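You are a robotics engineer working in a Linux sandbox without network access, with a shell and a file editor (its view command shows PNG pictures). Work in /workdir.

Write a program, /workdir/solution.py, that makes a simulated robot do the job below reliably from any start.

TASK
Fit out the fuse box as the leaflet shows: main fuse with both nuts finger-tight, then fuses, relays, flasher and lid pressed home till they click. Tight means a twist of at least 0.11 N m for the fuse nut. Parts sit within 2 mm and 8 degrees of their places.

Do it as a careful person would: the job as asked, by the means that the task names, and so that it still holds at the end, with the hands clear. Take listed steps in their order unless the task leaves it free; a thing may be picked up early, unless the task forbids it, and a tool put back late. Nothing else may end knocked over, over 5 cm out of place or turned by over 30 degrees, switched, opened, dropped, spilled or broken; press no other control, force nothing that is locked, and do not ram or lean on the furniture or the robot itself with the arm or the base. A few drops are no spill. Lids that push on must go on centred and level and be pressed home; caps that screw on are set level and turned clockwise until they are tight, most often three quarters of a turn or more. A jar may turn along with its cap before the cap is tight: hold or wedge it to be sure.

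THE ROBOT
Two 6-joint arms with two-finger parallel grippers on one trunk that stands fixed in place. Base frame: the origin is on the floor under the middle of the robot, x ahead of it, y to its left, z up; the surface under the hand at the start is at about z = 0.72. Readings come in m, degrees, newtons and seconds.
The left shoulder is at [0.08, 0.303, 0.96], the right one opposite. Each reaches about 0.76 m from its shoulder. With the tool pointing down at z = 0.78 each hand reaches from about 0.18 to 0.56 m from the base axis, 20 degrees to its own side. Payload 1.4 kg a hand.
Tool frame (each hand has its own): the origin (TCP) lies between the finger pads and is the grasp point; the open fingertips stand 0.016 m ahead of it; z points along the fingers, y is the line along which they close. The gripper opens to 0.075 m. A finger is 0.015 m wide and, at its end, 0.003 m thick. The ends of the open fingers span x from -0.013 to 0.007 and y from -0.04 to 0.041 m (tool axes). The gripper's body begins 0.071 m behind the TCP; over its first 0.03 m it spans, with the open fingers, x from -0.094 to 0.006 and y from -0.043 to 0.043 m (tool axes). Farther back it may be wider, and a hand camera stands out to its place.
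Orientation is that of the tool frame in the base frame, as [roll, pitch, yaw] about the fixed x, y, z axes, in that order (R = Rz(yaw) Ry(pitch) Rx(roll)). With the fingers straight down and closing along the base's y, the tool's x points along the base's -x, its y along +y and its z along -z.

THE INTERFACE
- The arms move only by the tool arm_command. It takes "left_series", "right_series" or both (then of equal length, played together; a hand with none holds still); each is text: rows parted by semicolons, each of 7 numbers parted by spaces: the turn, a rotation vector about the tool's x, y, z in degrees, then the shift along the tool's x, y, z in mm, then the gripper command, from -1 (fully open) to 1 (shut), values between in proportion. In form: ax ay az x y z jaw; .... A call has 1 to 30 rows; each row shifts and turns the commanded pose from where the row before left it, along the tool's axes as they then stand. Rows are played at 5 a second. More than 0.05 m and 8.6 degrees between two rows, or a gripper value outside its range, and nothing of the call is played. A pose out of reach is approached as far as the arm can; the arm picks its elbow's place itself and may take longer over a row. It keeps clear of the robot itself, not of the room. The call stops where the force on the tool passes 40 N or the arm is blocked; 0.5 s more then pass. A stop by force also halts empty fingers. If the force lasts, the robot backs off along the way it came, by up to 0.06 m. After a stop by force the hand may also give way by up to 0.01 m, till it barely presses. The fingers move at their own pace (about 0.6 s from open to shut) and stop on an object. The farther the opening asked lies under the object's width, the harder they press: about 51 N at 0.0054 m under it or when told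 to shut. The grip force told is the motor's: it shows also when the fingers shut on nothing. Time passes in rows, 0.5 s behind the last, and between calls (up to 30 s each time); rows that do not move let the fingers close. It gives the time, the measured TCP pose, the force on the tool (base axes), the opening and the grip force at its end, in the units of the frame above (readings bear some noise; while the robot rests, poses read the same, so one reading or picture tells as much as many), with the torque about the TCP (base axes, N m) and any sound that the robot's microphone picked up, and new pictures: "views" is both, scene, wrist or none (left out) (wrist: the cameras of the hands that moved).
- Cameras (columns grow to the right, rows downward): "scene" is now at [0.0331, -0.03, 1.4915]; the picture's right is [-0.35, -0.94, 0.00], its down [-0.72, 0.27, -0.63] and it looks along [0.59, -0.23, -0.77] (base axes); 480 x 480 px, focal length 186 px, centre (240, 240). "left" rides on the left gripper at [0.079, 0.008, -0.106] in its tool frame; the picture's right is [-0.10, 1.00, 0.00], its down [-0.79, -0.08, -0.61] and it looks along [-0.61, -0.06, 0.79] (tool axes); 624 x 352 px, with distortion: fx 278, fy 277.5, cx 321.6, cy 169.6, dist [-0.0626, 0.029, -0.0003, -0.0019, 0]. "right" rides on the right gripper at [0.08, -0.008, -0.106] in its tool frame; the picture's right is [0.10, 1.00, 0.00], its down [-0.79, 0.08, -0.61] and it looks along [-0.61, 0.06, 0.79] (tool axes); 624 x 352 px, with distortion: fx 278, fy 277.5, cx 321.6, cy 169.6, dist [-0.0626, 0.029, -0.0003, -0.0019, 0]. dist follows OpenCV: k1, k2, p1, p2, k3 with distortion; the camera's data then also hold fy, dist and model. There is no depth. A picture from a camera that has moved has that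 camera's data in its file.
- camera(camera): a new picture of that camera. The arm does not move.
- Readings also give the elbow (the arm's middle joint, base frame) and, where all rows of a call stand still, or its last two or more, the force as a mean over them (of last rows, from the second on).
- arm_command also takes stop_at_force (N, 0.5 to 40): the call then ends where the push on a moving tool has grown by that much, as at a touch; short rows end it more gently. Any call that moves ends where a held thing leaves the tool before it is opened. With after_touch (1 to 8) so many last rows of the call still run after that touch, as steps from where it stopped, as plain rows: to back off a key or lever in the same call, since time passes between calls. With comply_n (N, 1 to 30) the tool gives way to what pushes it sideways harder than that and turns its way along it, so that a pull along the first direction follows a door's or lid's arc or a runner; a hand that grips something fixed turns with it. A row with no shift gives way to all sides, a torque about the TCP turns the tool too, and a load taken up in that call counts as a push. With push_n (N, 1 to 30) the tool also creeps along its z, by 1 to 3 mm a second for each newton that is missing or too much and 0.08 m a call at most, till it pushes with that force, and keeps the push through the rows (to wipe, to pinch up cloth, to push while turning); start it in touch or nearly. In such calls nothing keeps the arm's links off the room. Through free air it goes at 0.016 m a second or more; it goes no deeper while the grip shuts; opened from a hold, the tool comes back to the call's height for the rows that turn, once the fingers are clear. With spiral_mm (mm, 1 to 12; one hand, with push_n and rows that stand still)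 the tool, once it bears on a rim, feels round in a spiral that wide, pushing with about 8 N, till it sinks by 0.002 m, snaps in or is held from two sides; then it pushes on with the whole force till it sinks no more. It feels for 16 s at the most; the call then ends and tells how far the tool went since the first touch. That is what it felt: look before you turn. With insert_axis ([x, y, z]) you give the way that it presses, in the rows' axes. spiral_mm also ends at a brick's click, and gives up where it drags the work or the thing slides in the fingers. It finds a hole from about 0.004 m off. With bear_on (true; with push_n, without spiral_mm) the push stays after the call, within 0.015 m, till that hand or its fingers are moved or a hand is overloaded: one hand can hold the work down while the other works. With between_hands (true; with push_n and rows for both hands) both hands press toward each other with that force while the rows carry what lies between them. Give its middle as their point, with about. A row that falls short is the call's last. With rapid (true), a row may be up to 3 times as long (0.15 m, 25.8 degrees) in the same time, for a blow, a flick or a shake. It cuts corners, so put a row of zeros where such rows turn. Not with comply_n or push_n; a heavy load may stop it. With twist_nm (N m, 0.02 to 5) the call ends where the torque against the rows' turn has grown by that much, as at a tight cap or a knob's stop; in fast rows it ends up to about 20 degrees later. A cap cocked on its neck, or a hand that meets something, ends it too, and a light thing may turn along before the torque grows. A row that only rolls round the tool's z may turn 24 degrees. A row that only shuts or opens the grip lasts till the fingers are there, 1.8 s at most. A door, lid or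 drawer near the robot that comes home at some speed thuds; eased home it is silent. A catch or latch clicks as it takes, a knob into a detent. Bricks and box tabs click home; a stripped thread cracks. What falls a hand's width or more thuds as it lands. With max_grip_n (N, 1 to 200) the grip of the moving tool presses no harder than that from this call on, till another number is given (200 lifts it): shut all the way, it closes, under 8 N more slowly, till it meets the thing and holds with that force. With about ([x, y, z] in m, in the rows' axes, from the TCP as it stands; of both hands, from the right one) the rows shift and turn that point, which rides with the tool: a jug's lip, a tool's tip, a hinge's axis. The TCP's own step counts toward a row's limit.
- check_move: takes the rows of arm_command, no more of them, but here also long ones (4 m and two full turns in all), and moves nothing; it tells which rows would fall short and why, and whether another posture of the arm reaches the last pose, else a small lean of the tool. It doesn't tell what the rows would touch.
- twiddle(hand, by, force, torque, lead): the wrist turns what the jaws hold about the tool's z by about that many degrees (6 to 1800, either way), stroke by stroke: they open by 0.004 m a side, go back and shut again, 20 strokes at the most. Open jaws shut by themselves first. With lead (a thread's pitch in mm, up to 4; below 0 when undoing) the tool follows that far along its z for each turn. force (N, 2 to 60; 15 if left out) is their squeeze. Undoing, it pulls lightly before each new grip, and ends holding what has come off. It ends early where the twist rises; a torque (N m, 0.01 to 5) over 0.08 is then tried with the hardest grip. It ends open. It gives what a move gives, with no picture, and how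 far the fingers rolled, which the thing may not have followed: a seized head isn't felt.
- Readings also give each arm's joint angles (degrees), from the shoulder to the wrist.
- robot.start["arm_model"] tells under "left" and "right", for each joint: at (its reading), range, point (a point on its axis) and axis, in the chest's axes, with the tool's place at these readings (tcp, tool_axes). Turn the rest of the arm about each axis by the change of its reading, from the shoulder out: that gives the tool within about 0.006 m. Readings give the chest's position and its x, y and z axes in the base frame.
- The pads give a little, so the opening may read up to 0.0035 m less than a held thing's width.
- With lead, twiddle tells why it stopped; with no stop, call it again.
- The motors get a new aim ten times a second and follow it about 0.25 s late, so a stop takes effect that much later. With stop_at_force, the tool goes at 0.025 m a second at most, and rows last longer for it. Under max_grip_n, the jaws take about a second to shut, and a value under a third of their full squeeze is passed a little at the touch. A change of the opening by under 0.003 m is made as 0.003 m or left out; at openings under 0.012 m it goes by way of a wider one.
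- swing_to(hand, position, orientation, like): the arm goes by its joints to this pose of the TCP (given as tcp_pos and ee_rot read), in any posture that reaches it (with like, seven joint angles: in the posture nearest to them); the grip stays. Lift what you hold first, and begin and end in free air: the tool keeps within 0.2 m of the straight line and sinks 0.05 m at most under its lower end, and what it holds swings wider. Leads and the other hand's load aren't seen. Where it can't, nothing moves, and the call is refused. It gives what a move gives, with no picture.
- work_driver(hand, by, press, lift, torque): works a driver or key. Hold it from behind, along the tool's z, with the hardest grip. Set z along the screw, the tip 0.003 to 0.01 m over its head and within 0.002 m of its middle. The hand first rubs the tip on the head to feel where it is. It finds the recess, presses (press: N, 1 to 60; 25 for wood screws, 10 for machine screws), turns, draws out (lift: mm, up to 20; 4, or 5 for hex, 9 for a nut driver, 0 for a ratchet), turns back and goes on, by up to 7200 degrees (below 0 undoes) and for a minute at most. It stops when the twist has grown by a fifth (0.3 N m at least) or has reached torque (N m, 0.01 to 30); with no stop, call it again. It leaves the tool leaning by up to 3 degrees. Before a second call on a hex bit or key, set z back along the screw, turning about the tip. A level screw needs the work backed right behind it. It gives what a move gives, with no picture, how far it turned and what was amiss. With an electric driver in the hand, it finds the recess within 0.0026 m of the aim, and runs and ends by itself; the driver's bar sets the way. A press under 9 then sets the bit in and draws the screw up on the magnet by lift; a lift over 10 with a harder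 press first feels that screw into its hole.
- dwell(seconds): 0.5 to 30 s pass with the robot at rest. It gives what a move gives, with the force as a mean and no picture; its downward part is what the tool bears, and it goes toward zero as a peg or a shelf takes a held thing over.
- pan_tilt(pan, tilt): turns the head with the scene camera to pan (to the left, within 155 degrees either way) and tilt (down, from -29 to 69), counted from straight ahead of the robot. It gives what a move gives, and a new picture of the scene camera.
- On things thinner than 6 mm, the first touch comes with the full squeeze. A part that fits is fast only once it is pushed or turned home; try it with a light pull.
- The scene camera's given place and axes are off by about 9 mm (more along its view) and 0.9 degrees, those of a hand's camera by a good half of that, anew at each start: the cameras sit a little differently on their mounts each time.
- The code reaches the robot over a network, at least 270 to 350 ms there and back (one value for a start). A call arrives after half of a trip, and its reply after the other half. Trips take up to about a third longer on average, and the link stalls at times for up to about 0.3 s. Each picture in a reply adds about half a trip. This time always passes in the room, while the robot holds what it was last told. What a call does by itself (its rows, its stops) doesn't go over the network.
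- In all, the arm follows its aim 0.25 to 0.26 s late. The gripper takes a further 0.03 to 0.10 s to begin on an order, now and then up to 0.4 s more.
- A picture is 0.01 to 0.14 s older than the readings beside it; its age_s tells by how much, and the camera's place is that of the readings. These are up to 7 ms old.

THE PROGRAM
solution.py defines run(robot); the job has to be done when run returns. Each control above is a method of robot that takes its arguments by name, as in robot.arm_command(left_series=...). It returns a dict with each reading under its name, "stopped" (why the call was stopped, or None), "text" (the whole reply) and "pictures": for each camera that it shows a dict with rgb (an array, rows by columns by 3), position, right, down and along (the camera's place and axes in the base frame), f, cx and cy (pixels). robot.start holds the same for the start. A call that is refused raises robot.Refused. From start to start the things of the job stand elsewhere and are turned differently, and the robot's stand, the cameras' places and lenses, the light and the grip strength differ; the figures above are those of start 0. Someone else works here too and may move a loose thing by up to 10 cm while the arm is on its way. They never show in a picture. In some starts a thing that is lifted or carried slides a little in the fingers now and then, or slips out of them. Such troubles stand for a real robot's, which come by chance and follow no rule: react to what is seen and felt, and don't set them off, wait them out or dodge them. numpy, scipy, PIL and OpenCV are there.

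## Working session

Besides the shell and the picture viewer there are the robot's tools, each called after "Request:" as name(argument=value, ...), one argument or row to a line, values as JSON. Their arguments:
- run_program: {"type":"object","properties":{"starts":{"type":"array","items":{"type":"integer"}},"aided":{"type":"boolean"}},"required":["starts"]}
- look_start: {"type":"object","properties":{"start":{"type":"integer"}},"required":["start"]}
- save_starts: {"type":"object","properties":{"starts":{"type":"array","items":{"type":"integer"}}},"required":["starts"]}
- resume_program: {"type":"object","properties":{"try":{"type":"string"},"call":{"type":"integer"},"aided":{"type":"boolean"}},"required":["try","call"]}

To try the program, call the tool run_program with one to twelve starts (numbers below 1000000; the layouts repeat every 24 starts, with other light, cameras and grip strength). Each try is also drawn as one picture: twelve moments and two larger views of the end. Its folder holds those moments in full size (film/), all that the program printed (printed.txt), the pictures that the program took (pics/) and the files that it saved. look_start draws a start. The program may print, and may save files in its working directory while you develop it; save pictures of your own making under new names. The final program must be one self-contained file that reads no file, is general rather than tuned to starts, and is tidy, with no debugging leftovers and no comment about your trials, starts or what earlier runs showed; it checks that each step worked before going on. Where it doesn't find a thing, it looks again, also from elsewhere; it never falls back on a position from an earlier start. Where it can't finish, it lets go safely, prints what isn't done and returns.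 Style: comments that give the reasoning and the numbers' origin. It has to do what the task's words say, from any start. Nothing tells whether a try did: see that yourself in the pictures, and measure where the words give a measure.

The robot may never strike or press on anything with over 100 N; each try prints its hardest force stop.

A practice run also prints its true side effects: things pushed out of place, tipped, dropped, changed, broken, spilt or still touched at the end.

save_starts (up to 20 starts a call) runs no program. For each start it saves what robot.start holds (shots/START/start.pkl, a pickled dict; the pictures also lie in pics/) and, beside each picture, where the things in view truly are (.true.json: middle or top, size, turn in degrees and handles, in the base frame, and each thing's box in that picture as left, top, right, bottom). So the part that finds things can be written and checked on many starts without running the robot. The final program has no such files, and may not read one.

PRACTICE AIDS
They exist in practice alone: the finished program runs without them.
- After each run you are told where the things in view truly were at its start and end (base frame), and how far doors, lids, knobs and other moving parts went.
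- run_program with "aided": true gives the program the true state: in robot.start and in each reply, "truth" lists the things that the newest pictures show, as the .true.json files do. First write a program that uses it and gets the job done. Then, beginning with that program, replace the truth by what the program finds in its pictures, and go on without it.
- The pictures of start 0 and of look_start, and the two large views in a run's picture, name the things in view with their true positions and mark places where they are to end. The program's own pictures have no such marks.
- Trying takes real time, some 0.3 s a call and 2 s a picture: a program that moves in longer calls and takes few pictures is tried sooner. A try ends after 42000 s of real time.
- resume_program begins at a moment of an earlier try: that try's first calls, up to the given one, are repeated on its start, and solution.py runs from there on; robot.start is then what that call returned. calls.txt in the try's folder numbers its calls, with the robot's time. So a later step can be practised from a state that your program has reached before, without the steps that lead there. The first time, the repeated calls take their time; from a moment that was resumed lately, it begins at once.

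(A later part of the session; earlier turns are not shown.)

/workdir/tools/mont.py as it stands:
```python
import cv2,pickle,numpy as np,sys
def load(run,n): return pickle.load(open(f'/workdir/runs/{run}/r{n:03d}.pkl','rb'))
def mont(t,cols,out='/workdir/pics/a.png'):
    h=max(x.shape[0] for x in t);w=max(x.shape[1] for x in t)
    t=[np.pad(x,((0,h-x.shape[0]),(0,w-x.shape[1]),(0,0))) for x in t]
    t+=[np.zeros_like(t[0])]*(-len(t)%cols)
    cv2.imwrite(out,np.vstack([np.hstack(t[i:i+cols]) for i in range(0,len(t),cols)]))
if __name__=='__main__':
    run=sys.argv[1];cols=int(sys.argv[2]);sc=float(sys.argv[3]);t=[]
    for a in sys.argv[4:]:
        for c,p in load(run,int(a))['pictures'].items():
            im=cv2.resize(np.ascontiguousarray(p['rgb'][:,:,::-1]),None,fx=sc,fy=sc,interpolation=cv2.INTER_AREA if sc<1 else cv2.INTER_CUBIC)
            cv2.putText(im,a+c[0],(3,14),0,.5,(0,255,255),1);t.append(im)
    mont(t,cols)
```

```bash
cd /workdir; df -h /workdir | tail -1; ls runs | tail -20; for s in 100 101 102 103 104 105 106; do echo "== $s"; grep -a 'DROP\|TROUBLE\|RESULT\|FOUND lid' runs/069_start$s/log.txt | cut -c1-170; done
```

```text
/dev/vda        252G  7.5G   74G  10% /
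065_start1004
066_start1006
066_start1010
066_start1025
066_start1050
067_start100
067_start101
067_start102
067_start103
067_start104
067_start105
067_start106
067_start107
069_start100
069_start101
069_start102
069_start103
069_start104
069_start105
069_start106
== 100
[19 6 43] FOUND lid 0.93 [0.57 0.29 0.77] [-0.01 -0.    1.  ]
[103 36 213] RESULT horn relay
[208 64 418] RESULT fan relay
[212 65 428] TROUBLE the 30 A cartridge or the block is not where it was 
[332 93 682] RESULT 30 A cartridge
[357 95 727] DROP [ 36.   151.48 109.8 ]
[360 95 732] TROUBLE the lid slipped from the fingers 
[383 101 779] FOUND lid 0.87 [0.54 0.19 0.79] [0.01 0.2  0.98]
[400 101 822] DROP [ 55.93  98.56 126.72]
[403 101 828] TROUBLE the lid slipped from the fingers 
[425 107 867] FOUND lid 0.86 [0.53 0.16 0.79] [0.01 0.29 0.96]
[444 107 928] DROP [ 12.13 -12.67 118.4 ]
[447 107 933] TROUBLE the lid slipped from the fingers 
[472 113 998] FOUND lid 0.83 [0.53 0.01 0.79] [ 0.21 -0.08  0.97]
[516 115 1095] DROP [  0.7    5.64 109.54]
[519 115 1100] TROUBLE the lid slipped from the fingers 
[544 121 1165] FOUND lid 0.88 [0.47 0.04 0.8 ] [-0.09  0.05  1.  ]
[558 121 1203] DROP [ 2.58  6.74 96.85]
[561 121 1208] TROUBLE the lid slipped from the fingers 
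[583 127 1249] FOUND lid 1.01 [0.47 0.04 0.79] [-0.02  0.03  1.  ]
[639 145 1354] RESULT lid
== 101
[19 6 41] FOUND lid 0.81 [0.61 0.24 0.77] [0. 0. 1.]
[101 37 205] RESULT horn relay
[204 62 413] RESULT pump relay
[288 92 571] RESULT flasher
[313 94 616] DROP [ 36.86 134.36 113.52]
[316 94 621] TROUBLE the lid slipped from the fingers 
[338 100 659] FOUND lid 0.92 [0.57 0.15 0.79] [-0.12 -0.12  0.99]
[356 100 700] DROP [-43.25 112.63 132.01]
[359 100 706] TROUBLE the lid slipped from the fingers 
[382 106 754] FOUND lid 1.02 [0.44 0.14 0.78] [-0.16  0.06  0.98]
[403 106 804] DROP [ 16.47 -17.7  101.89]
[406 106 809] TROUBLE the lid slipped from the fingers 
[430 112 863] FOUND lid 0.90 [ 0.56 -0.    0.79] [ 0.2  -0.09  0.98]
[447 112 904] DROP [ -4.43 -24.17 105.7 ]
[450 112 909] TROUBLE the lid slipped from the fingers 
[474 118 964] FOUND lid 0.86 [ 0.54 -0.    0.8 ] [ 0.17 -0.12  0.98]
[491 118 1008] DROP [ -2.16 -10.38  90.13]
[494 118 1013] TROUBLE the lid slipped from the fingers 
[517 124 1060] FOUND lid 0.78 [0.5  0.01 0.8 ] [-0.17 -0.12  0.98]
[584 151 1186] RESULT lid
== 102
[20 6 45] FOUND lid 0.72 [0.49 0.42 0.77] [-0.01  0.01  1.  ]
[100 33 201] RESULT horn relay
[170 57 334] RESULT fan relay
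[273 84 527] RESULT 30 A cartridge
[291 86 561] DROP [-47.2  152.18 133.35]
[294 86 566] TROUBLE the lid slipped from the fingers 
[316 92 606] FOUND lid 0.84 [0.38 0.31 0.79] [ 0.06 -0.13  0.99]
[329 92 641] DROP [ 17.74  85.01 127.52]
[332 92 646] TROUBLE the lid slipped from the fingers 
[354 98 688] FOUND lid 0.59 [0.44 0.25 0.79] [-0.14 -0.14  0.98]
[368 98 725] DROP [ 55.13 -16.21 105.46]
[371 98 730] TROUBLE the lid slipped from the fingers 
[393 104 773] FOUND lid 0.63 [0.51 0.14 0.79] [ 0.22 -0.06  0.97]
[419 104 831] DROP [  8.37  -0.39 111.24]
[422 104 836] TROUBLE the lid slipped from the fingers 
[444 110 880] FOUND lid 0.64 [0.47 0.14 0.79] [-0.2   0.13  0.97]
[459 110 917] DROP [ 2.03  7.65 96.7 ]
[462 110 922] TROUBLE the lid slipped from the fingers 
[484 116 964] FOUND lid 0.78 [0.44 0.15 0.8 ] [-0.03 -0.05  1.  ]
[537 136 1061] RESULT lid
== 103
[19 6 43] FOUND lid 0.71 [0.64 0.22 0.77] [-0.02  0.    1.  ]
[119 26 253] RESULT horn relay
[221 48 469] RESULT pump relay
[350 85 727] RESULT flasher
[377 87 783] DROP [-41.88 126.7  104.31]
[380 87 789] TROUBLE the lid slipped from the fingers 
[403 93 838] FOUND lid 0.90 [0.45 0.1  0.8 ] [ 0.16 -0.18  0.97]
[419 93 882] DROP [ 31.63  59.94 106.15]
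[422 93 887] TROUBLE the lid slipped from the fingers 
[455 102 993] FOUND lid 0.92 [0.57 0.03 0.79] [0.05 0.26 0.96]
[477 102 1042] DROP [ 12.35  -0.47 125.16]
[480 102 1048] TROUBLE the lid slipped from the fingers 
[503 108 1096] FOUND lid 0.75 [ 0.55 -0.03  0.79] [-0.32 -0.02  0.95]
[547 110 1204] DROP [-12.06  14.93 114.92]
[550 110 1210] TROUBLE the lid slipped from the fingers 
[573 116 1260] FOUND lid 0.84 [ 0.47 -0.02  0.8 ] [-0.27  0.16  0.95]
[590 116 1301] DROP [ 2.62 -4.39 95.28]
[593 116 1306] TROUBLE the lid slipped from the fingers 
[615 122 1346] FOUND lid 0.72 [ 0.49 -0.05  0.8 ] [0.01 0.02 1.  ]
[672 142 1456] RESULT lid
== 104
[19 6 38] FOUND lid 0.72 [0.61 0.15 0.77] [-0.01  0.01  1.  ]
[123 35 261] RESULT horn relay
[221 59 456] RESULT fan relay
[225 60 467] TROUBLE the 30 A cartridge or the block is not where it was 
[364 91 739] RESULT 30 A cartridge
[414 95 840] DROP [-2.37 -9.17 90.94]
[417 95 845] TROUBLE the lid slipped from the fingers 
[439 101 883] FOUND lid 1.02 [ 0.5  -0.13  0.79] [-0.21 -0.1   0.97]
[452 101 919] DROP [ -8.93  38.02 116.9 ]
[455 101 924] TROUBLE the lid slipped from the fingers 
[477 107 962] FOUND lid 1.01 [ 0.52 -0.07  0.79] [-0.04  0.04  1.  ]
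[492 107 998] DROP [ 11.55  35.87 103.9 ]
[495 107 1003] TROUBLE the lid slipped from the fingers 
[517 113 1042] FOUND lid 0.65 [ 0.56 -0.08  0.79] [0.18 0.12 0.98]
[557 115 1132] DROP [ 11.82   2.42 117.21]
[560 115 1138] TROUBLE the lid slipped from the fingers 
[582 121 1175] FOUND lid 0.84 [ 0.58 -0.1   0.79] [0.21 0.08 0.97]
[627 123 1273] DROP [ 7.75 -4.45 96.59]
[630 123 1278] TROUBLE the lid slipped from the fingers 
[652 129 1317] FOUND lid 0.86 [ 0.56 -0.14  0.79] [ 0.2  -0.1   0.97]
[718 148 1441] RESULT lid
== 105
[19 6 43] FOUND lid 0.87 [0.52 0.44 0.77] [ 0.01 -0.    1.  ]
[129 42 267] RESULT horn relay
[233 63 464] RESULT pump relay
[521 193 965] RESULT flasher
[542 195 1005] DROP [ 11.59 182.23 101.31]
[545 195 1010] TROUBLE the lid slipped from the fingers 
[569 201 1056] FOUND lid 0.88 [0.47 0.36 0.79] [-0.01  0.27  0.96]
[583 201 1100] DROP [-21.28  69.22 124.88]
[586 201 1105] TROUBLE the lid slipped from the fingers 
[610 207 1148] FOUND lid 0.81 [0.4  0.23 0.78] [-0.18  0.01  0.98]
[624 207 1190] DROP [  9.9   -7.68 120.36]
[627 207 1195] TROUBLE the lid slipped from the fingers 
[651 213 1243] FOUND lid 0.76 [0.5  0.15 0.79] [-0.17  0.13  0.98]
[745 217 1432] TROUBLE the left arm was stopped: out of reach 
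[769 223 1480] FOUND lid 0.95 [ 0.3  -0.32  0.77] [-0.03 -0.01  1.  ]
[838 229 1613] TROUBLE the left arm was stopped: out of reach 
[862 235 1662] FOUND lid 0.98 [ 0.3  -0.32  0.77] [-0.03 -0.01  1.  ]
[929 241 1793] TROUBLE the left arm was stopped: out of reach 
[953 247 1842] FOUND lid 0.94 [ 0.3  -0.32  0.77] [0.03 0.01 1.  ]
== 106
[19 6 43] FOUND lid 1.00 [0.62 0.38 0.77] [0. 0. 1.]
[120 36 251] RESULT horn relay
[219 67 445] RESULT fan relay
[327 99 660] RESULT 30 A cartridge
[340 101 688] DROP [ 45.91 109.56 100.54]
[343 101 693] TROUBLE the lid slipped from the fingers 
[365 107 735] FOUND lid 0.70 [0.56 0.08 0.79] [0.14 0.12 0.98]
[381 107 773] DROP [ 44.75  57.32 114.79]
[384 107 779] TROUBLE the lid slipped from the fingers 
[408 113 843] FOUND lid 0.71 [0.57 0.03 0.79] [0.16 0.12 0.98]
[425 113 884] DROP [-40.42 -33.01 114.57]
[428 113 889] TROUBLE the lid slipped from the fingers 
[451 119 936] FOUND lid 0.81 [ 0.44 -0.04  0.79] [0.19 0.08 0.98]
[468 119 976] DROP [ 12.34 -17.45 104.32]
[471 119 982] TROUBLE the lid slipped from the fingers 
[495 125 1038] FOUND lid 0.75 [ 0.51 -0.02  0.8 ] [-0.02 -0.    1.  ]
[510 125 1081] DROP [ 3.17 13.36 93.39]
[513 125 1086] TROUBLE the lid slipped from the fingers 
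[678 177 1471] FOUND lid 0.81 [0.53 0.   0.79] [0.17 0.11 0.98]
[747 202 1622] RESULT lid
```

```bash
cd /workdir; cat dev/e25.py; cat dev/full.py
```

```text
def run(robot):
    s, r = fresh(robot); _D['limit'] = 48 * 60; lid = r.parts[-1]; rng = np.random.default_rng(s)
    drops = [(rng.uniform(-70, 60), rng.uniform(lo, hi), rng.uniform(5, 35), rng.uniform(-15, 15)) for lo, hi in ((110, 180), (50, 120), (-40, 60))] + [(rng.uniform(-15, 15), rng.uniform(-15, 15), 15, 2), (4, 4, 0, 0)]
    def in_hand(self, hand, T):
        if hand.load is lid and drops:
            x, y, z, a = drops.pop(0)
            for k in (1, .7, .4, 0):
                P = pose(T[:3, 3] + k * (self.box[:3, :3] @ (x, y, z)) * MM, rot(UP * k * a * DEG) @ T[:3, :3])
                if not np.isnan(hand.postures(P, STRETCHED)[0]) and self.room(hand, P)[0] > 5 * MM: break
            self.travel(hand, hand.solve(P))
            log('DROP', apply(inv(self.box), hand.tool()[:3, 3]) / MM); hand.set_opening(hand.opening + .012); hand.play([hand.command] * 5); hand.jaw = 1.; hand.play([hand.command] * 4)
            hand.check_load()
        Finder.in_hand(self, hand, T)
    Fitter.in_hand = in_hand
    try:
        r.search_again(lid)
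        for k in (5, 7, 8) if s % 2 else (5, 6, 3): r.persist(r.fit, r.parts[k], 2)
        r.persist(r.fit, lid, 9)
        r.clear_hands()
    except _Stop: print('time')
def fresh(robot, name='found'):
    import glob
    s = int(_os.getcwd().split('start')[-1]); r = restore(robot, sorted(glob.glob('/workdir/runs/*_start%d/cp/*_%s.pkl' % (s, name)))[-1])
    for h in r.hands: h.command = h.q.copy()
    return s, r

_run = run
def run(robot):
    _D['limit'] = 210 * 60
    try: _run(robot)
    except _Stop: print('time')
```

```bash
cd /workdir; tools/l 069_start105 651 1000 'xxxx' 200 | head -90
```

```text
[651 213 1243] lid [24 -12 36 22 -16 46 22 -14 24] [-0.17 0.13 0.98] [0.5 0.51] [0.27 0.22] [208, 210, 211, 212, 213, 209]
[651 213 1243] lid [-20 -100 72 -8 -114 23 -20 -92 24] [0.7 -0.34 0.62] [0.27 0.11] [0.18 0.04] [209, 213, 208, 210, 211, 212]
[651 213 1243] lid [36 88 24 33 101 33 28 95 24] [-0.62 0.16 0.77] [0.21 0.14] [0.17 0.1 ] [213, 212, 211, 210, 208, 209]
[651 213 1243] lid [-132 80 24 -140 85 14 -141 70 24] [-0.21 -0.78 0.59] [0.26 0.22] [0.12 0.05] [211, 212, 208, 210, 209, 213]
[651 213 1243] lid [-156 -500 24 -175 -495 6 -143 -467 24] [-0.3 -0.4 0.87] [0.26 0.11] [0.16 0.07] [213, 208, 209, 210, 211, 212]
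[651 213 1243] lid [156 8 24 172 15 -22 177 11 24] [0.16 0.57 0.81] [0.36 0.08] [0.13 0.09] [210, 213, 212, 211, 208, 209]
[651 213 1243] lid [-260 -48 84 -259 -65 44 -241 -60 24] [-0.71 -0.26 0.65] [0.19 0.12] [0.07 0.03] [208, 209, 210, 211, 212, 213]
[651 213 1243] cand dark lid 0.76 [21.53 -16.4 46.05] True -0.42
[651 213 1243] FOUND lid 0.76 [0.5 0.15 0.79] [-0.17 0.13 0.98]
[651 213 1243] PICK lid right [-0 -0 1] [0 1 0] 50 0 0.0115 0.0660
[663 213 1281] settled 7 [1.12 -0.41 -2.2 ] elbow 48
[671 213 1292] settled 7 [-0.46 -0.11 0.65] elbow 44
[672 213 1294] shut right 0.0496 0.0500
[673 213 1296] LAY lid [0.3 -0.32 0.77] [-0 -0 1]
[680 213 1314] settled 3 [-0.98 -0.81 0.64] elbow 141
[683 213 1321] PICK lid right [-0 -0 1] [0 1 0] 0 0 0.0115 0.0660
[687 214 1329] locate lid 0.82 shown 1.00 True [0.32 3.61 -0.21] [0.43 -0.28 2.16]
[690 214 1334] settled 2 [0.5 -0.21 -0.96] elbow 135
[691 215 1334] locate lid 0.91 shown 1.00 False [-0.14 -0.47 0.03] [-0.02 0.13 -2.8 ]
[700 215 1347] settled 8 [0.65 -0.5 -0.16] elbow 136
[701 215 1349] shut right 0.0499 0.0500
[702 215 1351] LAY lid [0.3 -0.32 0.77] [-0 -0 1]
[707 215 1364] settled 1 [-0.04 -0.53 -0.02] elbow 130
[710 215 1371] PICK lid right [-0 -0 1] [0 1 0] 0 0 0.0115 0.0660
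[714 216 1376] locate lid 0.89 shown 1.00 True [0.1 0.38 0.01] [0.09 0.9 -2.29]
[719 216 1385] settled 4 [1.5 0.83 0.3 ] elbow 128
[720 217 1386] locate lid 0.89 shown 1.00 False [-0.43 -0.81 -0.03] [-0.02 -0.67 -0.62]
[727 217 1396] settled 6 [0.74 0.09 -0.06] elbow 129
[728 217 1398] shut right 0.0496 0.0500
[729 217 1400] LAY lid [0.3 -0.32 0.77] [-0 -0 1]
[733 217 1407] settled 1 [0.45 -0.07 -0.11] elbow 129
[736 217 1413] PICK lid left [0 0 1] [1 0 0] 48 0 0.0115 0.0305
[745 217 1432] TROUBLE the left arm was stopped: out of reach 
[745 217 1432] checkpoint trouble
[760 220 1462] lid [-220 -464 36 -223 -468 22 -223 -468 24] [-0.05 -0.01 1 ] [0.54 0.51] [0.53 0.38] [218, 220, 219]
[760 220 1462] lid [-24 -184 48 -22 -192 44 -2 -231 24] [0.22 0.48 0.85] [0.26 0.18] [0.19 0.33] [219, 218, 220]
[760 220 1462] lid [-56 -240 84 -48 -240 78 -100 -242 24] [0.21 0.46 0.86] [0.27 0.16] [0.29 0.11] [219, 218, 220]
[760 220 1462] lid [32 -228 24 7 -219 -15 -2 -231 24] [-0.64 -0.15 0.75] [0.44 0.31] [0.19 0.33] [219, 218, 220]
[760 220 1462] lid [-68 -500 24 -82 -500 -5 -83 -481 24] [0.12 -0.48 0.87] [0.06 0.26] [0.05 0.21] [219, 220, 218]
[760 220 1462] lid [-172 -208 24 -176 -195 1 -179 -213 24] [-0.35 -0.15 0.93] [0.08 0.22] [0.11 0.16] [219, 218, 220]
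[760 220 1462] lid [-88 -340 24 -98 -322 56 -91 -322 24] [0.67 0.16 0.72] [0.4 0.15] [0.21 0.09] [219, 220, 218]
[760 220 1462] cand dark lid 0.82 [-222.72 -468.04 21.95] True -0.31
[769 223 1480] lid [-220 -464 36 -223 -468 20 -223 -468 24] [-0.03 -0.01 1 ] [0.66 0.48] [0.65 0.36] [218, 222, 221, 220, 223, 219]
[769 223 1480] lid [-28 -100 84 -25 -94 58 -24 -76 24] [0.29 -0.6 0.75] [0.16 0.23] [0.11 0.08] [222, 221, 218, 219, 220, 223]
[769 223 1480] lid [8 -28 48 5 -18 50 -6 -22 24] [-0.39 -0.38 0.84] [0.13 0.16] [0.05 0.19] [222, 221, 218, 219, 220, 223]
[769 223 1480] lid [-76 -152 36 -92 -148 27 -99 -142 24] [-0.4 0.58 0.71] [0.2 0.23] [0.18 0.11] [221, 222, 219, 223, 218, 220]
[769 223 1480] lid [-176 -72 60 -177 -72 41 -180 -91 24] [0.37 -0.41 0.83] [0.2 0.19] [0.04 0.14] [222, 221, 218, 219, 220, 223]
[769 223 1480] lid [-100 -224 84 -88 -228 19 -98 -225 24] [-0.47 0.6 0.65] [0.33 0.15] [0.25 0.1 ] [222, 221, 219, 223, 218, 220]
[769 223 1480] lid [-12 -164 36 9 -178 -17 -1 -216 24] [-0.23 0.75 0.62] [0.36 0.28] [0.16 0.24] [219, 223, 222, 221, 218, 220]
[769 223 1480] cand dark lid 0.95 [-223.1 -467.85 20.2 ] True -0.31
[769 223 1480] FOUND lid 0.95 [0.3 -0.32 0.77] [-0.03 -0.01 1 ]
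[769 223 1480] PICK lid right [-0 -0 1] [0 1 0] 0 0 0.0115 0.0660
[773 224 1497] locate lid 0.85 shown 1.00 True [1.25 -0 0.08] [-0.35 2.2 2.48]
[774 224 1499] settled 0 [-0.04 0.03 1.22] elbow 124
[775 225 1500] locate lid 0.90 shown 1.00 True [-0.02 0.64 0 ] [0.67 -3.83 -2.44]
[782 225 1511] settled 6 [-0.2 0.11 0.4 ] elbow 130
[783 225 1512] shut right 0.0496 0.0500
[784 225 1515] LAY lid [0.3 -0.32 0.77] [-0 -0 1]
[788 225 1521] settled 1 [0.39 -0.01 -0.05] elbow 130
[791 225 1528] PICK lid right [-0 -0 1] [0 1 0] 0 0 0.0115 0.0660
[795 226 1534] locate lid 0.87 shown 1.00 True [-1.28 0.2 -0.08] [0.27 0.09 4.51]
[796 226 1536] settled 0 [-0.23 0.8 -0.23] elbow 129
[797 227 1537] locate lid 0.90 shown 1.00 False [-0.13 -0.32 -0.01] [-0.16 0.2 -4.08]
[799 227 1541] settled 1 [-0.32 -0.1 0.38] elbow 131
[800 227 1543] shut right 0.0499 0.0500
[801 227 1545] LAY lid [0.3 -0.32 0.77] [-0 -0 1]
[806 227 1553] settled 2 [0.98 0.18 0.4 ] elbow 130
[809 227 1560] PICK lid right [-0 -0 1] [0 1 0] 0 0 0.0115 0.0660
[813 228 1566] locate lid 0.86 shown 1.00 True [0.33 0.08 0.02] [-0.34 2.82 -1.61]
[816 228 1571] settled 2 [1.19 0.25 -0.69] elbow 126
[817 229 1572] locate lid 0.89 shown 1.00 True [-0.33 -0.22 -0.02] [0.21 -1.24 -0.81]
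[819 229 1576] settled 1 [-0.2 0.22 -0.16] elbow 128
[820 229 1578] shut right 0.0496 0.0500
[821 229 1580] LAY lid [0.3 -0.32 0.77] [-0 -0 1]
[826 229 1588] settled 2 [-0.19 0.06 -0.14] elbow 129
[829 229 1595] PICK lid left [0 0 1] [1 0 0] 48 0 0.0115 0.0305
[838 229 1613] TROUBLE the left arm was stopped: out of reach 
[838 229 1613] checkpoint trouble
[853 232 1643] lid [-220 -464 36 -223 -468 21 -223 -468 24] [-0.05 -0.01 1 ] [0.54 0.54] [0.55 0.38] [230, 232, 231]
[853 232 1643] lid [-24 -180 48 -5 -196 -9 -2 -229 24] [-0.65 0.02 0.76] [0.37 0.29] [0.2 0.33] [231, 230, 232]
[853 232 1643] lid [-68 -500 24 -84 -491 27 -83 -479 24] [0.13 -0.23 0.97] [0.04 0.3 ] [0.05 0.22] [231, 232, 230]
[853 232 1643] lid [32 -228 24 12 -214 -22 -2 -229 24] [-0.59 -0.11 0.8 ] [0.42 0.32] [0.2 0.34] [231, 230, 232]
[853 232 1643] lid [-172 -208 24 -162 -198 21 -179 -213 24] [0.31 -0.05 0.95] [0.06 0.24] [0.1 0.17] [231, 230, 232]
[853 232 1643] lid [-164 -288 84 -151 -290 76 -181 -278 24] [0.21 0.15 0.97] [0.2 0.27] [0.03 0.2 ] [231, 230, 232]
[853 232 1643] lid [-88 -336 24 -102 -321 60 -90 -294 24] [0.88 0.19 0.43] [0.46 0.21] [0.26 0.14] [231, 232, 230]
[853 232 1643] cand dark lid 0.88 [-222.61 -467.88 21.17] True -0.32
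[862 235 1662] lid [-220 -464 36 -223 -468 20 -223 -468 24] [-0.03 -0.01 1 ] [0.67 0.49] [0.66 0.36] [230, 234, 233, 232, 235, 231]
[862 235 1662] lid [-28 -100 84 -20 -103 49 -20 -79 24] [0.38 -0.67 0.64] [0.2 0.2] [0.11 0.09] [234, 233, 230, 231, 232, 235]
[862 235 1662] lid [8 -24 48 10 -33 58 -6 -22 24] [-0.33 -0.41 0.85] [0.08 0.21] [0.05 0.19] [234, 233, 230, 231, 232, 235]
[862 235 1662] lid [-176 -72 60 -178 -78 44 -179 -112 24] [0.38 -0.41 0.83] [0.22 0.18] [0.08 0.14] [234, 233, 230, 231, 232, 235]
```

```bash
cd /workdir; cat src/s7_plan.py
```

```text
# ---------------------------------------------------------------- planning
# Most parts lie on their side, and no one grip both lifts them and fits them.  So one hand picks the
# part with its head sticking out, and the other takes it by the head.  A part that lies badly for
# this is first moved to a better place.

RELEASE = 5 * MM        # the fingers open by this much to let go of a fitted part
THREAD = 7.5 * MM       # a nut that rests on its stud is this far above its seat: six turns of an M8 thread
PITCH = 1.25 * MM
NUT_OPENING = 19 * MM   # 2 mm a side beyond its corners
NUT_LIFT = 10 * MM      # the fingers turn back this much higher


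def backed(T, distance):
    """Tool poses drawn back, half upward and half along the fingers.  Under the plate there is no room to rise."""
    way = UP * (T[..., 0, 3:] > UNDER_PLATE) - T[..., :3, 2]
    return poses(T[..., :3, 3] + distance * way / np.linalg.norm(way, axis=-1, keepdims=True), T[..., :3, :3])


def strain(hand, q):
    """A cost for postures near the joints' limits or with a straight elbow; NaN when out of reach.
    The elbow's steps scatter by 0.25 degrees at a bend of 60, by 0.7 at 35 and by 1.5 at 25."""
    margin = np.minimum(q - hand.limits[:, 0], hand.limits[:, 1] - q).min(-1)
    return np.clip(1 - margin / (20 * DEG), 0, None) + np.clip((44 * DEG / q[..., 2]) ** 3 - 0.4, 0, None)


def gripper_gap(A, a, B, b):
    """The room between two grippers at the poses A and B with the openings a and b, fingertips aside."""
    (ours, our_radii), (theirs, their_radii) = gripper_points(round(a, 3)), gripper_points(round(b, 3))
    ours, our_radii = apply(inv(B) @ A, ours[our_radii > 0]), our_radii[our_radii > 0]
    return min((cKDTree(theirs[their_radii == r]).query(ours, distance_upper_bound=0.15)[0] - our_radii).min() - r
               for r in np.unique(their_radii)[1:])


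@functools.lru_cache(maxsize=1)
def meeting_places():
    """Random poses low over the bench between the arms, among which a handover is sought."""
    places = np.random.default_rng(0).uniform([0.26, -0.12, 0.79], [0.40, 0.12, 0.89], (20000, 3))
    return poses(places, Rotation.random(len(places), random_state=0).as_matrix())


class Planner(Finder):
    def seating(self, hand, part, G, width):
        """The best of the part's equal seats for a hand that holds it by G: cost, pose in the box frame."""
        seats = part.seat @ part.kind.turns
        lift = shift(z=THREAD * (part.kind.name == "nut"))      # a nut is gripped anew as it goes down
        T = self.box @ seats @ G
        cost = strain(hand, hand.postures(T, STRETCHED + 6 * DEG)) + strain(hand, hand.postures(shift(z=part.kind.hover) @ T, STRETCHED))
        cost += 0.3 * (1 + T[:, :3, 0] @ self.box[:3, 0])        # from the front the camera sees most marks
        for k in np.argsort(cost)[:(cost < 9).sum()]:
            if self.room(hand, lift @ T[k], width + RELEASE, [part])[0] > 0.5 * MM:
                return cost[k], seats[k]
        return np.inf, None

    def fitting_grips(self, part, slack=0.7):
        """The hands and grips that can fit the part, from the best to those that cost `slack` more."""
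        wide = 1.2 if part.kind.name == "blade" else 0.5        # held by its edges, a blade tips in the fingers
        options = [(self.seating(hand, part, grip.G, grip.width)[0] + abs(grip.lean) / (25 * DEG) + wide * (grip.width > 19 * MM), hand, grip)
                   for hand in self.hands for grip in part.kind.top_grips]
        options.sort(key=lambda option: option[0])
        return [option for option in options if option[0] < min(options[0][0] + slack, np.inf)]

    def ways(self, part, up, fitting):
        """The hands and grips that can start the part to its seat when it lies with `up` upward."""
        if up[2] > 0.5:
            return fitting
        ways = []
        for grip in () if part.kind.flat else part.kind.offering_grips(up):
            for hand in self.hands:
                costs = (cost for cost, taker, top in fitting
                         if taker is not hand and gripper_gap(grip.G, grip.width + 0.012, top.G, top.width + 0.01) > 8 * MM)
                ways += [(cost + abs(grip.lean) / (40 * DEG), hand, grip) for cost in itertools.islice(costs, 1)]
        return ways

    def grasp_cost(self, hand, part, T, grip, elbow=BENT, graze=0.0):
        """Cost of closing the fingers at the pose T, and the opening to come with.  They may `graze` things by so much."""
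        cost = strain(hand, hand.postures(T, elbow)) + 0 * strain(hand, hand.postures(backed(T, 0.035), STRETCHED))
        way, best = np.array([backed(T, d) for d in (1.5 * MM, 8 * MM, 20 * MM, 35 * MM)]), (np.inf, None)
        for extra, spare in (0.0, 16 * MM), (0.4, 10 * MM), (1.0, 6 * MM):
            if cost + extra < min(best[0], 9):
                opening = min(grip.width + spare, FULL_OPENING)
                room = self.room(hand, way, opening, [part] if part.kind.name != "lid" else [], floor=False).min()
                if room > 0.5 * MM - graze and self.room(hand, way[0], opening, [part])[0] > -graze:
                    best = min(best, (cost + extra + max(0, 1.5 - room / (2.5 * MM), 1.5 - room / (0.6 * MM)), opening))
        return best

    def plugged(self, part):
        """Whether the part stands in one of the block's slots."""
        over = np.abs(apply(inv(self.block), part.T[:3, 3])) < BLOCK.corners.max(0) + 0.015
        return part.kind.name == "blade" and part.T[2, 2] > 0.5 and over[:2].all()

    def direct(self, part, fitting):
        """A hand, grip and opening with which the part can go from where it lies to its seat."""
        options = [(cost + extra, hand, grip, opening) for cost, hand, grip in self.ways(part, part.kind.up(part.T), fitting)
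                   for extra, opening in [self.grasp_cost(hand, part, part.T @ grip.G, grip)] if extra < 2.5]
        return min(options, key=lambda option: option[0])[1:] if options and not self.plugged(part) else None

    def fetches(self, part, graze=0.0):
        """Hands, grips, twists and openings that can lift the part, best first.  Where no grip is in
        reach, the fingers come twisted against the part and turn it as they close."""
        up, options = part.kind.up(part.T), []
        grips = part.kind.prying_grips() if self.plugged(part) else part.kind.any_grips(up, (0, -3, 3, -6, 6) if graze else (0,))
        for twists in ([0], [-12, 12], [-25, 25], [-38, 38]):
            for hand, grip, twist in itertools.product(self.hands, grips, np.array(twists) * DEG):
                T = part.T @ pose(R=rot(up * twist)) @ grip.G
                extra, opening = self.grasp_cost(hand, part, T, grip, STRETCHED, graze)
                if extra < 9:
                    options.append((extra + grip.cost + abs(twist) / (15 * DEG), hand, grip, twist, opening))
            if options:
                return sorted(options, key=lambda option: option[0])
        return []

    def prospects(self, part, T):
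        """About how hard the part would be to lift at each of the poses T.  Where no grip will do, it is
        still better off nearer to an arm."""
        best = np.full(len(T), 8.0)
        for hand, grip in itertools.product(self.hands, part.kind.any_grips(part.kind.up(part.T))):
            cost = strain(hand, hand.postures(T @ grip.G, STRETCHED)) + grip.cost
            some = np.flatnonzero(cost < best)
            some = some[self.room(hand, backed(T[some] @ grip.G, 1.5 * MM), min(grip.width + 16 * MM, FULL_OPENING), [part]) > 0]
            best[some] = cost[some]
        reach = np.min([np.linalg.norm((T[:, :3, 3] - hand.shoulder)[:, :2], axis=1) for hand in self.hands], 0)
        return best + np.clip([reach - 0.61, 0.28 - T[:, 0, 3]], 0, None).sum(0) / 0.015

    def dragging(self, part, detour):
        """How the fingertips can drag a part toward where it is easier to lift: the hand, the tool's first and
        last pose, and the part's shift.  None if they cannot.  On the way it may be worse off by `detour`."""
        angle, length = np.meshgrid(np.arange(0, 360, 15) * DEG, np.r_[0:0.1:0.005, 0.1:0.24:0.015], indexing="ij")
        moves = np.stack([np.cos(angle), np.sin(angle), 0 * angle], -1) * length[..., None]
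        T, skin = poses(part.T[:3, 3] + moves, part.T[:3, :3]), part.kind.shape.edges[0, ::2].astype(np.float32)
        room = np.array([clearances(line, skin, 0 * skin[:, 0], self.solids([part])) for line in T])
        cost = np.clip(0.02 - room, 0, None) / 0.008 + length / 0.06
        cost[np.cumsum(room < min(room[0, 0], 3 * MM) - 1 * MM, 1) > 0] = np.inf
        cost[cost < np.inf] += self.prospects(part, T[cost < np.inf])
        best, cost = (np.inf, None), cost - cost[0, 0]
        for i, hand in itertools.product(np.argsort(cost[:, 2:].min(1))[:14], self.hands):
            # The later ways need less reach.  What is left of a long drag is planned anew.
            for longest, depth, gap, risk in (0.1, 5.5 * MM, 2.5 * MM, 0), (0.04, 5.5 * MM, 2.5 * MM, 1.5), (0.06, 3 * MM, 0, 3):
                after, k = cost[i, 2:].min(), min(2 + cost[i, 2:].argmin(), round(longest / 0.005))
                if after < -0.3 and cost[i, k] < detour and after + risk < best[0]:
                    extra, path = self.raking(hand, part, moves[i, k], depth, gap)
                    if after + risk + extra < best[0]:
                        best = after + risk + extra, (hand, path, moves[i, k])
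        return best[1]

    def raking(self, hand, part, move, depth, gap):
        """Cost, and first and last pose, of the shut fingers as they drag a part by `move`.  They come
        down `gap` behind it and `depth` below its top; the part trails them by some 5 mm."""
        way, across, skin = unit(move), np.cross(UP, unit(move)), apply(part.T, part.kind.opaque.edges[0])
        depth = min(np.ptp(skin[:, 2]) - 1 * MM, depth)
        height = skin[:, 2].max() - depth
        lean, roll, side = combinations(np.arange(-60, 79, 2) * DEG, np.arange(-90, 91, 15) * DEG, np.array([-30, -15, 0, 15, 30]) * DEG)
        R = attitudes(heading(part.T[:3, 3] - hand.shoulder) * (lean > 0), lean, roll, side)
        points, radii = gripper_points(0.0)
        tips = points[(radii == 0) & (points[:, 2] > 0)] @ R.transpose(0, 2, 1).astype(np.float32)
        bottom = tips[..., 2].min(1)
        ahead = np.where(tips[..., 2] < bottom[:, None] + depth, tips @ way, -1)
        bearing = np.where(ahead > ahead.max(1, keepdims=True) - 3 * MM, tips @ across, np.nan)
        left, right = np.nanmax(bearing, 1), np.nanmin(bearing, 1)
        behind = (skin[skin[:, 2] > height] @ way).min() - gap - ahead.max(1)
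        T = poses(np.c_[behind, part.T[:3, 3] @ across - (left + right) / 2, height - bottom] @ [way, across, UP], R)
        cost = 0.5 * strain(hand, hand.postures(T, STRETCHED)) + 0 * strain(hand, hand.postures(backed(T, 0.035), STRETCHED))
        cost += np.clip(2 - (left - right) / (6 * MM), 0, None) + 1 + R[:, 2, 2]        # from a narrow edge it slips aside
        fine = np.argsort(cost)[:min(600, (cost < 99).sum())]
        for first in range(0, len(fine), 16):
            some = fine[first:first + 16]
            for i, radius in itertools.product(some[self.room(hand, T[some], 0.0, [part]) > 0][:6], (np.inf, 0.15)):
                tip, shifts = apply(T[i], (0, 0, TIP)), np.outer((0.25, 0.5, 0.75, 1.0), move + 5 * MM * way)
                path = np.array([pose(tip + d, rot(np.cross(d, UP) / radius)) @ pose(-tip) @ T[i] for d in shifts])        # or it swings from the wrist
                passed = np.array([*path, backed(T[i], 0.035)])
                if not np.isnan(hand.postures(passed, STRETCHED - 2 * DEG)).any() and self.room(hand, passed, 0.0, [part]).min() > -0.5 * MM:
                    return cost[i], np.array([T[i], path[-1]])
        return np.inf, None

    def from_edge(self, points):
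        """How far the points are behind the bench's front edge."""
        return apply(inv(self.box), points)[..., 0] - BENCH.corners[:, 0].min()

    def bare(self, points, without=()):
        """How far around each point the bench is free of things."""
        points = points * (1, 1, 0) + (self.bench + 4 * MM) * UP
        return np.min([np.linalg.norm((np.abs(apply(inv(S), points)) - half).clip(0), axis=1) for S, half in self.solids(without)], 0)

    def free_places(self, part):
        """Places on the bench with room for the part and the fingers, and a cost for each."""
        places = grid(np.arange(0.26, 0.56, 0.02), np.arange(-0.34, 0.35, 0.02), self.bench).reshape(-1, 3)
        radius = np.linalg.norm(part.kind.shape.corners[:, :2], axis=1).max() if part.kind.flat else part.kind.shape.high[2] * 2
        room = self.bare(places, [part]) - radius
        cost = np.clip(1 - room / 0.04, 0, None) * 2 + np.linalg.norm(places[:, :2] - (0.32, 0), axis=1) * 3
        cost += sum(8.0 * (np.linalg.norm(places - place, axis=1) < 0.05) for place in part.shunned)
        keep = np.flatnonzero((room > (-0.03 if part.kind.name == "lid" else 0.008)) & (self.from_edge(places) > 0.6 * radius + 0.03))
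        keep = keep[np.argsort(cost[keep])[:70]]
        return places[keep], cost[keep]

    def staging(self, part, hand, G, fitting):
        """Where a hand that holds the part by G best lays it down: cost and pose.

        Best is a pose from which it can go to its seat.  A part that lies on a wrong face is laid
        on a better one if the grip allows.
        """
        kind, (places, crowded) = part.kind, self.free_places(part)
        k, yaw = combinations(np.arange(len(places)), np.arange(0, 360, 15) * DEG)
        now, options, opening = kind.up(part.T), [], round(np.ptp(kind.body.corners @ G[:3, 1]) + 0.012, 3)
        turning = 6.0 if self.ways(part, now, fitting) else -6.0
        for up in np.unique([kind.up(turn(y=(180 + lean) * DEG) @ inv(G)) for lean in (-8, 8)], axis=0):
            topples = abs(up @ {"blade": Z, "main": Y}.get(kind.name, 0 * Z)) > 0.5        # then it should fall the right way
            P = kind.resting(unit(up + 0.35 * topples * kind.ups[0]), places[k, 0], places[k, 1], yaw, self.bench)
            P[:, 2, 3] += self.bench - min(lowest(P[0] @ G, *gripper_points(opening)), apply(P[0], kind.shape.corners)[:, 2].min())
            cost = crowded[k] + strain(hand, hand.postures(P @ G, STRETCHED + 8 * DEG)) + turning * (up @ now < 0.9)
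            P, cost = P[cost < 99], cost[cost < 99]
            stuck = 8.0 - 3 * up[2] * kind.flat + 8 * np.linalg.norm(P[:, :2, 3] - (0.32, 0), axis=1)
            options += [(c, T, None) for c, T in zip(cost + stuck, P)]
            for way in self.ways(part, up, fitting)[:12]:
                total = cost + way[0] - fitting[0][0] + 2 * strain(way[1], way[1].postures(P @ way[2].G))
                options += [(total[i], P[i], way) for i in np.argsort(total)[:40] if total[i] < 20]
        options.sort(key=lambda option: option[0])
        for cost, P, way in options[:150] + [option for option in options[150:] if option[2] is None]:
            if self.can_lay(part, hand, P, G, opening) and (way is None or self.grasp_cost(way[1], part, P @ way[2].G, way[2])[0] < 1.5):
                return cost, P
        return np.inf, None

    def can_lay(self, part, hand, P, G, opening):
        skin, way = part.kind.shape.edges[0].astype(np.float32), poses(np.outer((0, 0.03, 0.06, 0.09), UP), np.eye(3)) @ P @ G
        return (clearances(P[None], skin, np.zeros(len(skin), np.float32), self.solids([part]))[0] > 8 * MM
                and not np.isnan(hand.postures(way[1], STRETCHED)[0])
                and self.room(hand, way, opening, [part], floor=False).min() > 5 * MM)

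    def meeting(self, giver, taker, fitting):
        """A pose in the air for the part that `giver` holds, and the grip by which `taker` takes it."""
        A, best = inv(giver.grip), (np.inf, None, None)
        places = meeting_places()
        places = places[self.from_edge(places[:, :3, 3]) > 0.07]
        cost = strain(giver, giver.postures(places @ A)) + 3 * (places[:, 2, 3] - 0.79)
        cost += 0.5 * strain(giver, giver.postures(places @ A @ shift(z=-0.05), STRETCHED))
        places, cost = places[cost < 9], cost[cost < 9]
        cost += np.clip(1 - self.bare(places[:, :3, 3]) / 0.05, 0, None)        # where it can be picked up if it falls
        for extra, hand, grip in fitting:
            if hand is taker and extra < best[0] and gripper_gap(A, giver.opening + 0.012, grip.G, grip.width + 0.01) > 6 * MM:
                away = grip.G @ shift(z=-0.05)
                total = extra + cost + strain(taker, taker.postures(places @ grip.G)) + 0.5 * strain(taker, taker.postures(places @ away, STRETCHED))
                for k in np.argsort(total)[:(total < best[0]).sum()]:
                    if (total[k] < best[0] and self.room(giver, places[k] @ np.array([A, A @ shift(z=-0.05)])).min() > 0.02
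                            and self.room(taker, places[k] @ np.array([grip.G, away]), 0.04).min() > 0.02):
                        best = total[k], places[k], grip
        return best[1:]

    def stroke(self, hand, part, height, slips=()):
        """The best clockwise stroke of a nut at `height` above its seat: tool poses 5 degrees apart, and how
        far the nut will have been turned at the first of them.

        The main fuse's body stands 12 mm from the stud, so that a finger can pass it only above its top.
        The open fingers need room only where they come down and where they let go.  Their grip turns a loose
        nut to the nearest flat, but slips off the corners of a tight one.  In the end a deep grip counts most.
        Poses like the `slips`, from which the fingers have come off, count less.
        """
        angles = np.arange(0, 600, 5) * DEG
        turns = poses((0, 0, height), Rotation.from_rotvec(np.outer(-angles, Z)).as_matrix())
        first, last = np.triu_indices(len(turns), 4)
        snap = (angles[first] - part.turned + 30 * DEG) % (60 * DEG) - 30 * DEG
        ending, best = height < 0.3 * MM, (0, None, None)
        gain = np.interp((snap + angles[last] - angles[first]) / DEG, (0, 60, 240, 270), (0, 1, 1.1 if ending else 4, 0))
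        gain *= 1 - (snap / (23 * DEG)) ** 4
        for depth, lean in itertools.product((6.5, 5.3, 4.0), (0, 10, -10, 20, -20, 30, 40, 48)):
            T = self.box @ part.seat @ turns @ Grip(part.kind, Z, Y, lean * DEG, depth * MM).G
            cost = strain(hand, hand.postures(T, STRETCHED + 6 * DEG)) + 0 * strain(hand, hand.postures(shift(z=NUT_LIFT) @ T, STRETCHED))
            fine, ends, worth = cost < 9, cost < 9, gain * depth ** (1 + ending) * (1 - abs(lean) / 150)
            if fine.any() and worth.max() > best[0]:
                ends[fine], fine[fine] = [self.room(hand, T[fine], opening, [part]) > 0.3 * MM for opening in (NUT_OPENING, 13 * MM)]
                blocked = np.cumsum(~fine)
                value = worth / (1 + 0.7 * cost[first] + 0.2 * cost[last])
                for slip in slips:
                    value[(T[first, :3, :3] * slip[:3, :3]).sum((1, 2)) > 1 + 2 * np.cos(25 * DEG)] *= 0.6
                value[~(ends[first] & ends[last] & (blocked[first] == blocked[last]))] = 0
                k = value.argmax()
                if value[k] > best[0]:
                    best = value[k], T[first[k]:last[k] + 1], part.turned + snap[k]
        return best[1:]
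```

```bash
cd /workdir; ls runs/069_start105/cp | tail -20; cat tools/off.py; sed -n '/def improve/,/def bring/p' src/s8_work.py
```

```text
0000202.6_above_horn_relay.pkl
0000266.9_done_horn_relay.pkl
0000423.8_above_pump_relay.pkl
0000464.4_done_pump_relay.pkl
0000612.4_above_flasher.pkl
0000965.4_done_flasher.pkl
0001010.3_trouble.pkl
0001105.2_trouble.pkl
0001195.1_trouble.pkl
0001432.0_trouble.pkl
0001613.3_trouble.pkl
0001793.2_trouble.pkl
import sys,glob,pickle,re,time;sys.path[:0]=['/workdir/dev','/workdir/tools']
from sol import *
import sol
from mont import mont
def RUN(r): return sorted(glob.glob('/workdir/runs/'+r+('' if 'start' in r else '_*')))[-1]
def state(run,name,k=0): return sol.restore(None,sorted(glob.glob(RUN(run)+'/cp/*%s*.pkl'%name))[k])
def views(r,run,ns):
    V=[]
    for n in ns:
        v=load_view(RUN(run),n)
        if v.side=='scene': continue
        v.hand=r.hands[v.side=='right'];V.append(v)
    return V
def survey_of(run):
    """state after calibration and the first survey's views"""
    if run.startswith('017'):
        import smos
        V,box,H=smos.survey_views(RUN(run))
        class Rb: start=pickle.load(open(RUN(run)+'/start.pkl','rb'))
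        r=Fitter(Rb); r.hands=[H['left'],H['right']]; r.box=box; r.block=box@BLOCK_PLACE
        for v in V: v.free=v.free.copy()
        return r,V
    L=open(RUN(run)+'/log.txt').read().splitlines(); k=[i for i,l in enumerate(L) if 'checkpoint calibrated' in l][0]
    a=int(L[k].split()[1]); b=int([l for l in L[k:] if ' cand ' in l][0].split()[1])
    r=state(run,'calibrated'); r.parts=parts_list(); return r,views(r,run,range(a+1,b+1))[:27]
ALL=['017_start%d'%s for s in (9,16,20,23)]+['031_start%d'%s for s in (4,13,15,22)]+['044_start%d'%s for s in (24,25,26,27,29,31,34,35,36,38,42,43)]
def found(run):
    r,V=survey_of(run); r.leaflet,T=pickle.load(open('/workdir/dev/found%s.pkl'%run.split('start')[-1],'rb'))
    for p,t in zip(r.parts,T): p.T=t
    return r,V
    def improve(self, part, fitting, limit):
        """Makes a part easier to take.  It is dragged if the best grip costs more than `limit`; if it
        cannot be got at, its neighbour has to make way, or the fingers squeeze in beside a fixture."""
        fetches = self.fetches(part)
        dragging = None if fetches and fetches[0][0] < limit else self.dragging(part, 0.5)
        if dragging is not None:
            return self.drag(part, *dragging)
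        if fetches:
            return self.move(part, fetches, fitting)
        gaps = {other: np.linalg.norm(apply(other.T, other.kind.shape.edges[0]) - part.T[:3, 3], axis=1).min()
                for other in self.parts if other is not part and other.T is not None and not other.fitted}
        for other in sorted(gaps, key=gaps.get):
            if gaps[other] < 0.1 and self.fetches(other):
                return self.move(other, self.fetches(other), self.fitting_grips(other))
        fetches = self.fetches(part, 3 * MM)
        if fetches:
            return self.move(part, fetches, fitting)
        dragging = self.dragging(part, np.inf)
        if dragging is None:
            raise Trouble("no grip can lift the " + part.name)
        self.drag(part, *dragging)

    def bring(self, part):
```

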